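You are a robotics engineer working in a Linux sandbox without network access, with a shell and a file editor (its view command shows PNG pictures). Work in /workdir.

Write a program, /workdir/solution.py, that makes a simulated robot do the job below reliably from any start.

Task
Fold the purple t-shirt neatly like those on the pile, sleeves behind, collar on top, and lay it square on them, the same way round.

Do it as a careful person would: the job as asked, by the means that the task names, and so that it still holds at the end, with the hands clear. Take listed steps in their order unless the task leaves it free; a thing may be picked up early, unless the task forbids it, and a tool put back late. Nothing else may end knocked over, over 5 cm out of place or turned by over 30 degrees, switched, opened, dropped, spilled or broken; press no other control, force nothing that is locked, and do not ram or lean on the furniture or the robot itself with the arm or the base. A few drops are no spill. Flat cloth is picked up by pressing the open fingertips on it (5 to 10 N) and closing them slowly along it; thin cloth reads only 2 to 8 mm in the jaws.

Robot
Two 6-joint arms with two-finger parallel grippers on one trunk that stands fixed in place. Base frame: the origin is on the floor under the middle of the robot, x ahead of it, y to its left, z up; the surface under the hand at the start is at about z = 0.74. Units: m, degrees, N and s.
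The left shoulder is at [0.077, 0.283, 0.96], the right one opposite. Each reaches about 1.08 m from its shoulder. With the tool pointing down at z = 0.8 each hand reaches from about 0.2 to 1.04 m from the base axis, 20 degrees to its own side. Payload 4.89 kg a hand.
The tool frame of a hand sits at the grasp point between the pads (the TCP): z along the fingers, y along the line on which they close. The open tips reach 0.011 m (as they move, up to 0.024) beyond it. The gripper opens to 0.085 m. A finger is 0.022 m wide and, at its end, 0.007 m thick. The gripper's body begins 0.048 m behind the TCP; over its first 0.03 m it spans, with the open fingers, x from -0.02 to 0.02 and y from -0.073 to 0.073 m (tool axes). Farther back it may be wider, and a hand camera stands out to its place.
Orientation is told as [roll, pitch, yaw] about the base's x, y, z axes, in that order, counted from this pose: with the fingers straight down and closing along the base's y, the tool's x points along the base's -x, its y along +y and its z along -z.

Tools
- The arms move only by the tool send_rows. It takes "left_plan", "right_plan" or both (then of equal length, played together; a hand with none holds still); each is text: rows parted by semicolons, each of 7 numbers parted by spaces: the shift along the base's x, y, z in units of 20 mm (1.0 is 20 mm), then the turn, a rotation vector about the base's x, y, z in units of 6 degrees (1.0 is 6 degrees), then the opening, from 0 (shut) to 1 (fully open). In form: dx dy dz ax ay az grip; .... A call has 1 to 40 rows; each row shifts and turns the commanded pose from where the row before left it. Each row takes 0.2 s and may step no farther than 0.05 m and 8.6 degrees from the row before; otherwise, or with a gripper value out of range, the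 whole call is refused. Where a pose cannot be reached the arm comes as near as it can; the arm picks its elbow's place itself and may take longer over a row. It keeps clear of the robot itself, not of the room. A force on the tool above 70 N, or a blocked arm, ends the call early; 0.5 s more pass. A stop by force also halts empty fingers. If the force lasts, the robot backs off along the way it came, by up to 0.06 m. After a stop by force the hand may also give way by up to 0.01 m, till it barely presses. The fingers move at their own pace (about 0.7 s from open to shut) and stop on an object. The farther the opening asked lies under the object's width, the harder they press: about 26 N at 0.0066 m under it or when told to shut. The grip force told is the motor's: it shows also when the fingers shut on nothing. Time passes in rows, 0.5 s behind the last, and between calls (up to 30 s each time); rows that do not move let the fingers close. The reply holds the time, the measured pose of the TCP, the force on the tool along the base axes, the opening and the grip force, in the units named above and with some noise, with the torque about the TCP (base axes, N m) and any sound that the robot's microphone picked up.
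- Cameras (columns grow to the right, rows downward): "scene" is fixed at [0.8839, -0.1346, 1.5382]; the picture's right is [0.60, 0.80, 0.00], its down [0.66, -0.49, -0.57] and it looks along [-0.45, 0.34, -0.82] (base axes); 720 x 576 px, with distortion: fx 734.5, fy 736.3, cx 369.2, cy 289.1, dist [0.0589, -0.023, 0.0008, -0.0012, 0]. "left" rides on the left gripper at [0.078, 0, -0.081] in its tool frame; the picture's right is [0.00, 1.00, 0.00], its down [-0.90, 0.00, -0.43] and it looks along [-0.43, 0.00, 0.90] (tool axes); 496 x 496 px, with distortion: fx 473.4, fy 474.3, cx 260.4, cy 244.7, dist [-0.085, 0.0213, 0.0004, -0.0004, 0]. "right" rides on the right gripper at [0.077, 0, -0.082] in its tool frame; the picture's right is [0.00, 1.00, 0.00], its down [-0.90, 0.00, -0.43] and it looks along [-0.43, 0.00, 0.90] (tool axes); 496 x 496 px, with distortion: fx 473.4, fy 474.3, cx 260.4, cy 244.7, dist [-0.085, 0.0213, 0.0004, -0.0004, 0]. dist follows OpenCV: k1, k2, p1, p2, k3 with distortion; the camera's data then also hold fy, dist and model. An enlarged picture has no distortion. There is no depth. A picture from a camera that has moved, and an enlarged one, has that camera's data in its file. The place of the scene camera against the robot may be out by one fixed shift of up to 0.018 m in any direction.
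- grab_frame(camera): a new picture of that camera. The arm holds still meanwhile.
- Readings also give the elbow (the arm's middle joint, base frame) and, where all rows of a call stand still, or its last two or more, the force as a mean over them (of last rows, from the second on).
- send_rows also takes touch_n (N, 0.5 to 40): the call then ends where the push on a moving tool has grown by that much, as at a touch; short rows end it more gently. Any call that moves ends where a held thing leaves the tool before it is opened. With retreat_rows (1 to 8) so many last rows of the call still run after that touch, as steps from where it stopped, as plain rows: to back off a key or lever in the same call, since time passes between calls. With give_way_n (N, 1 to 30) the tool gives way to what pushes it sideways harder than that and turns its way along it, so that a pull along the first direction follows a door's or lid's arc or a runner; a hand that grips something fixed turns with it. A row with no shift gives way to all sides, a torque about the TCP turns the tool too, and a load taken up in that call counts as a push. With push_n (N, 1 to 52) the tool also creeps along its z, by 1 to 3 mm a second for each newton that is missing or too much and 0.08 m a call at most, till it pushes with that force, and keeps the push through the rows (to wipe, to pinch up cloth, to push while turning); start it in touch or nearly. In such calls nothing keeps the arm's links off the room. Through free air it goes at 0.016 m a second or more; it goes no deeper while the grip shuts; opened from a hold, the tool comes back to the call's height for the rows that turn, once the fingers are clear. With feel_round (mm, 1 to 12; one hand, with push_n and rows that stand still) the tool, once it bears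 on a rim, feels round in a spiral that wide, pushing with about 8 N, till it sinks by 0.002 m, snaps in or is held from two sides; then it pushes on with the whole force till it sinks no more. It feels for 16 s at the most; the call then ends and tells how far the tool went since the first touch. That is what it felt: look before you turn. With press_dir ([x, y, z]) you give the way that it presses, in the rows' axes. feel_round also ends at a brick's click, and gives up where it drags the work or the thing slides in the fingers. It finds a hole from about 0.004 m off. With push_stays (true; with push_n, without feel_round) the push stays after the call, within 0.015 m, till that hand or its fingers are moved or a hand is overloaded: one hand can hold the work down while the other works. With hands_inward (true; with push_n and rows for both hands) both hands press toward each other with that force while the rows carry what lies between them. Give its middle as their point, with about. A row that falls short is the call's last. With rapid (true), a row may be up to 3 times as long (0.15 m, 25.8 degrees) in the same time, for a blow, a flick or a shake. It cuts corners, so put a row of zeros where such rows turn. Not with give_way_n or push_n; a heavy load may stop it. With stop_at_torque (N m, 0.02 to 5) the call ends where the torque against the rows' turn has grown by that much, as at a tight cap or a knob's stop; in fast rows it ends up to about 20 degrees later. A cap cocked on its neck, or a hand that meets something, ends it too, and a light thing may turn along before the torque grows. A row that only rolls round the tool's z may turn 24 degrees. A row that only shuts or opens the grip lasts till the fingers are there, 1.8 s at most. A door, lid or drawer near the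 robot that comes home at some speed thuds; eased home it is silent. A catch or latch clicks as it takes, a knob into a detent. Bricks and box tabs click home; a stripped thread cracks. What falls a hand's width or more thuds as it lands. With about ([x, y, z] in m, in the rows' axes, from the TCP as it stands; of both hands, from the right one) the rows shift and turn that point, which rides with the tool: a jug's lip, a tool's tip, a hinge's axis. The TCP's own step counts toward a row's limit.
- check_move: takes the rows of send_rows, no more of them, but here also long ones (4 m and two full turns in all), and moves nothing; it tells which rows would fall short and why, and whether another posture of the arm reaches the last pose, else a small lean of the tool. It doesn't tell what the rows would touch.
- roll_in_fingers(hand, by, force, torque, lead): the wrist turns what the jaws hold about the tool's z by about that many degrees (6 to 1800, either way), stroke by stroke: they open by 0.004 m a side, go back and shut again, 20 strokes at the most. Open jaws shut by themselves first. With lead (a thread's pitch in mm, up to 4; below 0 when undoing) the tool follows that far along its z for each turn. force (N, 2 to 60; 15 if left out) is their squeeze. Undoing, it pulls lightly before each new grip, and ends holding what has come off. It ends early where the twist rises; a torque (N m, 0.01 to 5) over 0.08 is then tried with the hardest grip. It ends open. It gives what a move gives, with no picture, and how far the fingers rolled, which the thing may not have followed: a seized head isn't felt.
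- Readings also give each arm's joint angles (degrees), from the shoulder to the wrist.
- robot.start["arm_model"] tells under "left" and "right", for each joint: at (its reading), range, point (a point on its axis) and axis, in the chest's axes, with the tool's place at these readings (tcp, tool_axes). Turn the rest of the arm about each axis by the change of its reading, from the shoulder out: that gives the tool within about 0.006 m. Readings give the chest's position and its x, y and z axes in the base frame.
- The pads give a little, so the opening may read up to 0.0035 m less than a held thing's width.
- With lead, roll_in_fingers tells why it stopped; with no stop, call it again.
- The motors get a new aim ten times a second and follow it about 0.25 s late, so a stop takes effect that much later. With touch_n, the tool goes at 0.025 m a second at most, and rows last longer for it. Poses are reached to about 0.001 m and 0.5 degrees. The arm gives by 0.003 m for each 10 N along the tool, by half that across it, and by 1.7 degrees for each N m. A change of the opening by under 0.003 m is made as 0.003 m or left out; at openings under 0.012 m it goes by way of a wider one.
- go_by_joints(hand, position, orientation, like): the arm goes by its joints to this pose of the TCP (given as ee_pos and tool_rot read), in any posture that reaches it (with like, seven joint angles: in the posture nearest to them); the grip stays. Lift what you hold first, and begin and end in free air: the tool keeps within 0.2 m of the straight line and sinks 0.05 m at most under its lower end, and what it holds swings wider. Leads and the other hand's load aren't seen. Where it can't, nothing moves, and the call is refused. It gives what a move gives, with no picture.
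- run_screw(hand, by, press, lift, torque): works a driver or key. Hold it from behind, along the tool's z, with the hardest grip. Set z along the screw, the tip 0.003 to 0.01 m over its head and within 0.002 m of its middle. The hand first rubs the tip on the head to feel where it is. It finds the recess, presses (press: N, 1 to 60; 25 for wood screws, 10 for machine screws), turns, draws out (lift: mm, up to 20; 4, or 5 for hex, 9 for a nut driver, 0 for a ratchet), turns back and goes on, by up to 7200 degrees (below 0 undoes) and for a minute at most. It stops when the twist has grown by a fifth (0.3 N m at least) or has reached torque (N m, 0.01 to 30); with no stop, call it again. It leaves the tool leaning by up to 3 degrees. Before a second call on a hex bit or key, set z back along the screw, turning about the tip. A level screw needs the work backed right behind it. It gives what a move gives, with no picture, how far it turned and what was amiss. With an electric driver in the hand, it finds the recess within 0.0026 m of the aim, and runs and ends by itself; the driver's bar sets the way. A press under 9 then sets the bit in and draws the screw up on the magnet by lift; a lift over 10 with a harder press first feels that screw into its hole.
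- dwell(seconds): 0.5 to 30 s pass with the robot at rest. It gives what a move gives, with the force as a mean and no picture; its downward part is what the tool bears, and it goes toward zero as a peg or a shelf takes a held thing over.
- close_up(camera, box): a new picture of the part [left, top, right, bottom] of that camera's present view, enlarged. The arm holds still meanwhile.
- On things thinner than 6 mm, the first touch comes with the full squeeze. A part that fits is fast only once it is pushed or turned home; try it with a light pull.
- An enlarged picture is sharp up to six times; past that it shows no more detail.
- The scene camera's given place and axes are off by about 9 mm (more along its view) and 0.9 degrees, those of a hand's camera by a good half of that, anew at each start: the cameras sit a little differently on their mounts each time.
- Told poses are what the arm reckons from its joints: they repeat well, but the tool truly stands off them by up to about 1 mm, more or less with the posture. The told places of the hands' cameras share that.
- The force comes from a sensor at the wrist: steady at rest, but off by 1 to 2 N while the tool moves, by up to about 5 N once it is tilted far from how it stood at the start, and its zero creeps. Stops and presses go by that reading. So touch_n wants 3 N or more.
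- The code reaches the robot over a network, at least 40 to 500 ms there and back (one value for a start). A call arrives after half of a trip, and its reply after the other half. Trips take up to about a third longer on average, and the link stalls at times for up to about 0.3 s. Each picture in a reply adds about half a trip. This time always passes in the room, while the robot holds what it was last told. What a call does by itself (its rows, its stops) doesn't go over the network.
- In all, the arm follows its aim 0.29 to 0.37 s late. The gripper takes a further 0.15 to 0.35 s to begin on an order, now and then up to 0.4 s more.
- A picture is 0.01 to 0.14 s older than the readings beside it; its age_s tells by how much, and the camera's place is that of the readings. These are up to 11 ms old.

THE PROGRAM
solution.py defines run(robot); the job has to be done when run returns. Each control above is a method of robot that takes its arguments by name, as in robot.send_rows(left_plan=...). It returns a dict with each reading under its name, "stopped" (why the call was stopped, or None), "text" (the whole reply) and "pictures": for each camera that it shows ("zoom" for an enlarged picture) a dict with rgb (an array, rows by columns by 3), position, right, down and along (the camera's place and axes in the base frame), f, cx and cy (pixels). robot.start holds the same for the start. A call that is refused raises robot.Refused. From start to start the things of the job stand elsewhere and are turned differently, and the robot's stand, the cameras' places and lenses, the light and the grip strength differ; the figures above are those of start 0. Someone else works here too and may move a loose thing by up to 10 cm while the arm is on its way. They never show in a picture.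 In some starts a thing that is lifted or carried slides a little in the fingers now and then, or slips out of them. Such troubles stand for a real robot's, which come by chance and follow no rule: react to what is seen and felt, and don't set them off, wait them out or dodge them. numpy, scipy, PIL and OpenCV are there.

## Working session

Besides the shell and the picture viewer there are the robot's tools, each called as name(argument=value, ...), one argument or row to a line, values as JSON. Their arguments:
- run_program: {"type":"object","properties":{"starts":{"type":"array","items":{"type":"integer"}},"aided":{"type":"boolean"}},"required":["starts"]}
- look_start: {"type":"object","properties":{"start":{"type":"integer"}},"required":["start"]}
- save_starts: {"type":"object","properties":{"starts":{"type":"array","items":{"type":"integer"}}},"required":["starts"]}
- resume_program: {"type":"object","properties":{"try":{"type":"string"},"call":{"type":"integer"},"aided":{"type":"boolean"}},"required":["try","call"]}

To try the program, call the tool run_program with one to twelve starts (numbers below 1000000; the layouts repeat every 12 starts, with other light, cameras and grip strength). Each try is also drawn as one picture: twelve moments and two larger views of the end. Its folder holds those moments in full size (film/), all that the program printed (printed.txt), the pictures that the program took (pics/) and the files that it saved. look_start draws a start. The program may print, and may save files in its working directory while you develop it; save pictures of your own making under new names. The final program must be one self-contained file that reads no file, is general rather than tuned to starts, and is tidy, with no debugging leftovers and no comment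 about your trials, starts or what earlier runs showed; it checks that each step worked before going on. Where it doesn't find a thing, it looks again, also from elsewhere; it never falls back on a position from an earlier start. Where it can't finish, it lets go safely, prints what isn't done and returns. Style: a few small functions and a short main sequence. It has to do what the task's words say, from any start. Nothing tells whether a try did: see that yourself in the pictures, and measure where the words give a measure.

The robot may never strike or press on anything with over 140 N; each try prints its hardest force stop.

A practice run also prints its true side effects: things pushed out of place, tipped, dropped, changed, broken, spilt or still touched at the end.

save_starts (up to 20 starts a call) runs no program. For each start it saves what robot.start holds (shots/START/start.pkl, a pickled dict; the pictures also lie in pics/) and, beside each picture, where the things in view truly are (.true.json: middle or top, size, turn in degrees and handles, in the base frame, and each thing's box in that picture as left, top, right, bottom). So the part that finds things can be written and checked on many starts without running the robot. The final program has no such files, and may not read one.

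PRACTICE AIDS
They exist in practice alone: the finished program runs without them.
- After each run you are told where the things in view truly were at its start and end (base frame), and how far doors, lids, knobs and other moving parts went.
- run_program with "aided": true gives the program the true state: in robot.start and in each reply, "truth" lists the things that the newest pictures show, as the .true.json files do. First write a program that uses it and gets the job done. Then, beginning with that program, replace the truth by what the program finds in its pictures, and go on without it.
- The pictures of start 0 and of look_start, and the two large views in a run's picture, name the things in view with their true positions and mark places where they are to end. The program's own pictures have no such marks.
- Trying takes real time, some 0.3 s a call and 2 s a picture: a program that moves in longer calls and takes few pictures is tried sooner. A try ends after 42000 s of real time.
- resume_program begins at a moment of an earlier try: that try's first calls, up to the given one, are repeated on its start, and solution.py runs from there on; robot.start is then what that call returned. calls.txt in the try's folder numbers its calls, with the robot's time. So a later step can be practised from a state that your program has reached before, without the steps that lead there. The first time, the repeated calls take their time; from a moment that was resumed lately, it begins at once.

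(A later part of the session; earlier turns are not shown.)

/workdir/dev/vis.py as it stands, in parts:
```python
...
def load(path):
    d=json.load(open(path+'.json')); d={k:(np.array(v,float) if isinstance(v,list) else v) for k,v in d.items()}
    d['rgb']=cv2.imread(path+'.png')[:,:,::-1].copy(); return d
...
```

```bash
cd /workdir/dev; python3 - <<'E'
import glob,json,re,numpy as np
n=0; hits=[]
for d in sorted(glob.glob('/workdir/runs/0*_start*')):
    pile=[]; heap=[]
    for f in sorted(glob.glob(d+'/v[0-9]*.json')):
        T=json.load(open(f)).get('truth') or []
        for t in T:
            if not isinstance(t,dict): continue
            if t['name']=='folded purple t-shirt' and t['centre'][2]>0.765: pile.append((f.split('/')[-1][:-5],t['centre'][:2]))
            if t['name']=='purple t-shirt' and '_init_' in f: heap.append((f.split('/')[-1][:-5],t['centre'][:2]))
    if len(pile)>3:
        n+=1
        for name,s in (('pile',pile),('heap',heap)):
            if s:
                m=np.linalg.norm(np.array([c for _,c in s])-s[0][1],axis=1)
                if m.max()>0.02: hits.append((d.split('/')[-1],name,round(float(m.max()),3),s[int(np.argmax(m>0.02))][0]))
print(n,'runs with truth'); [print(h) for h in hits]
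E
```

```text
158 runs with truth
('032_start309', 'pile', 0.027, 'v258_rdone_right')
```

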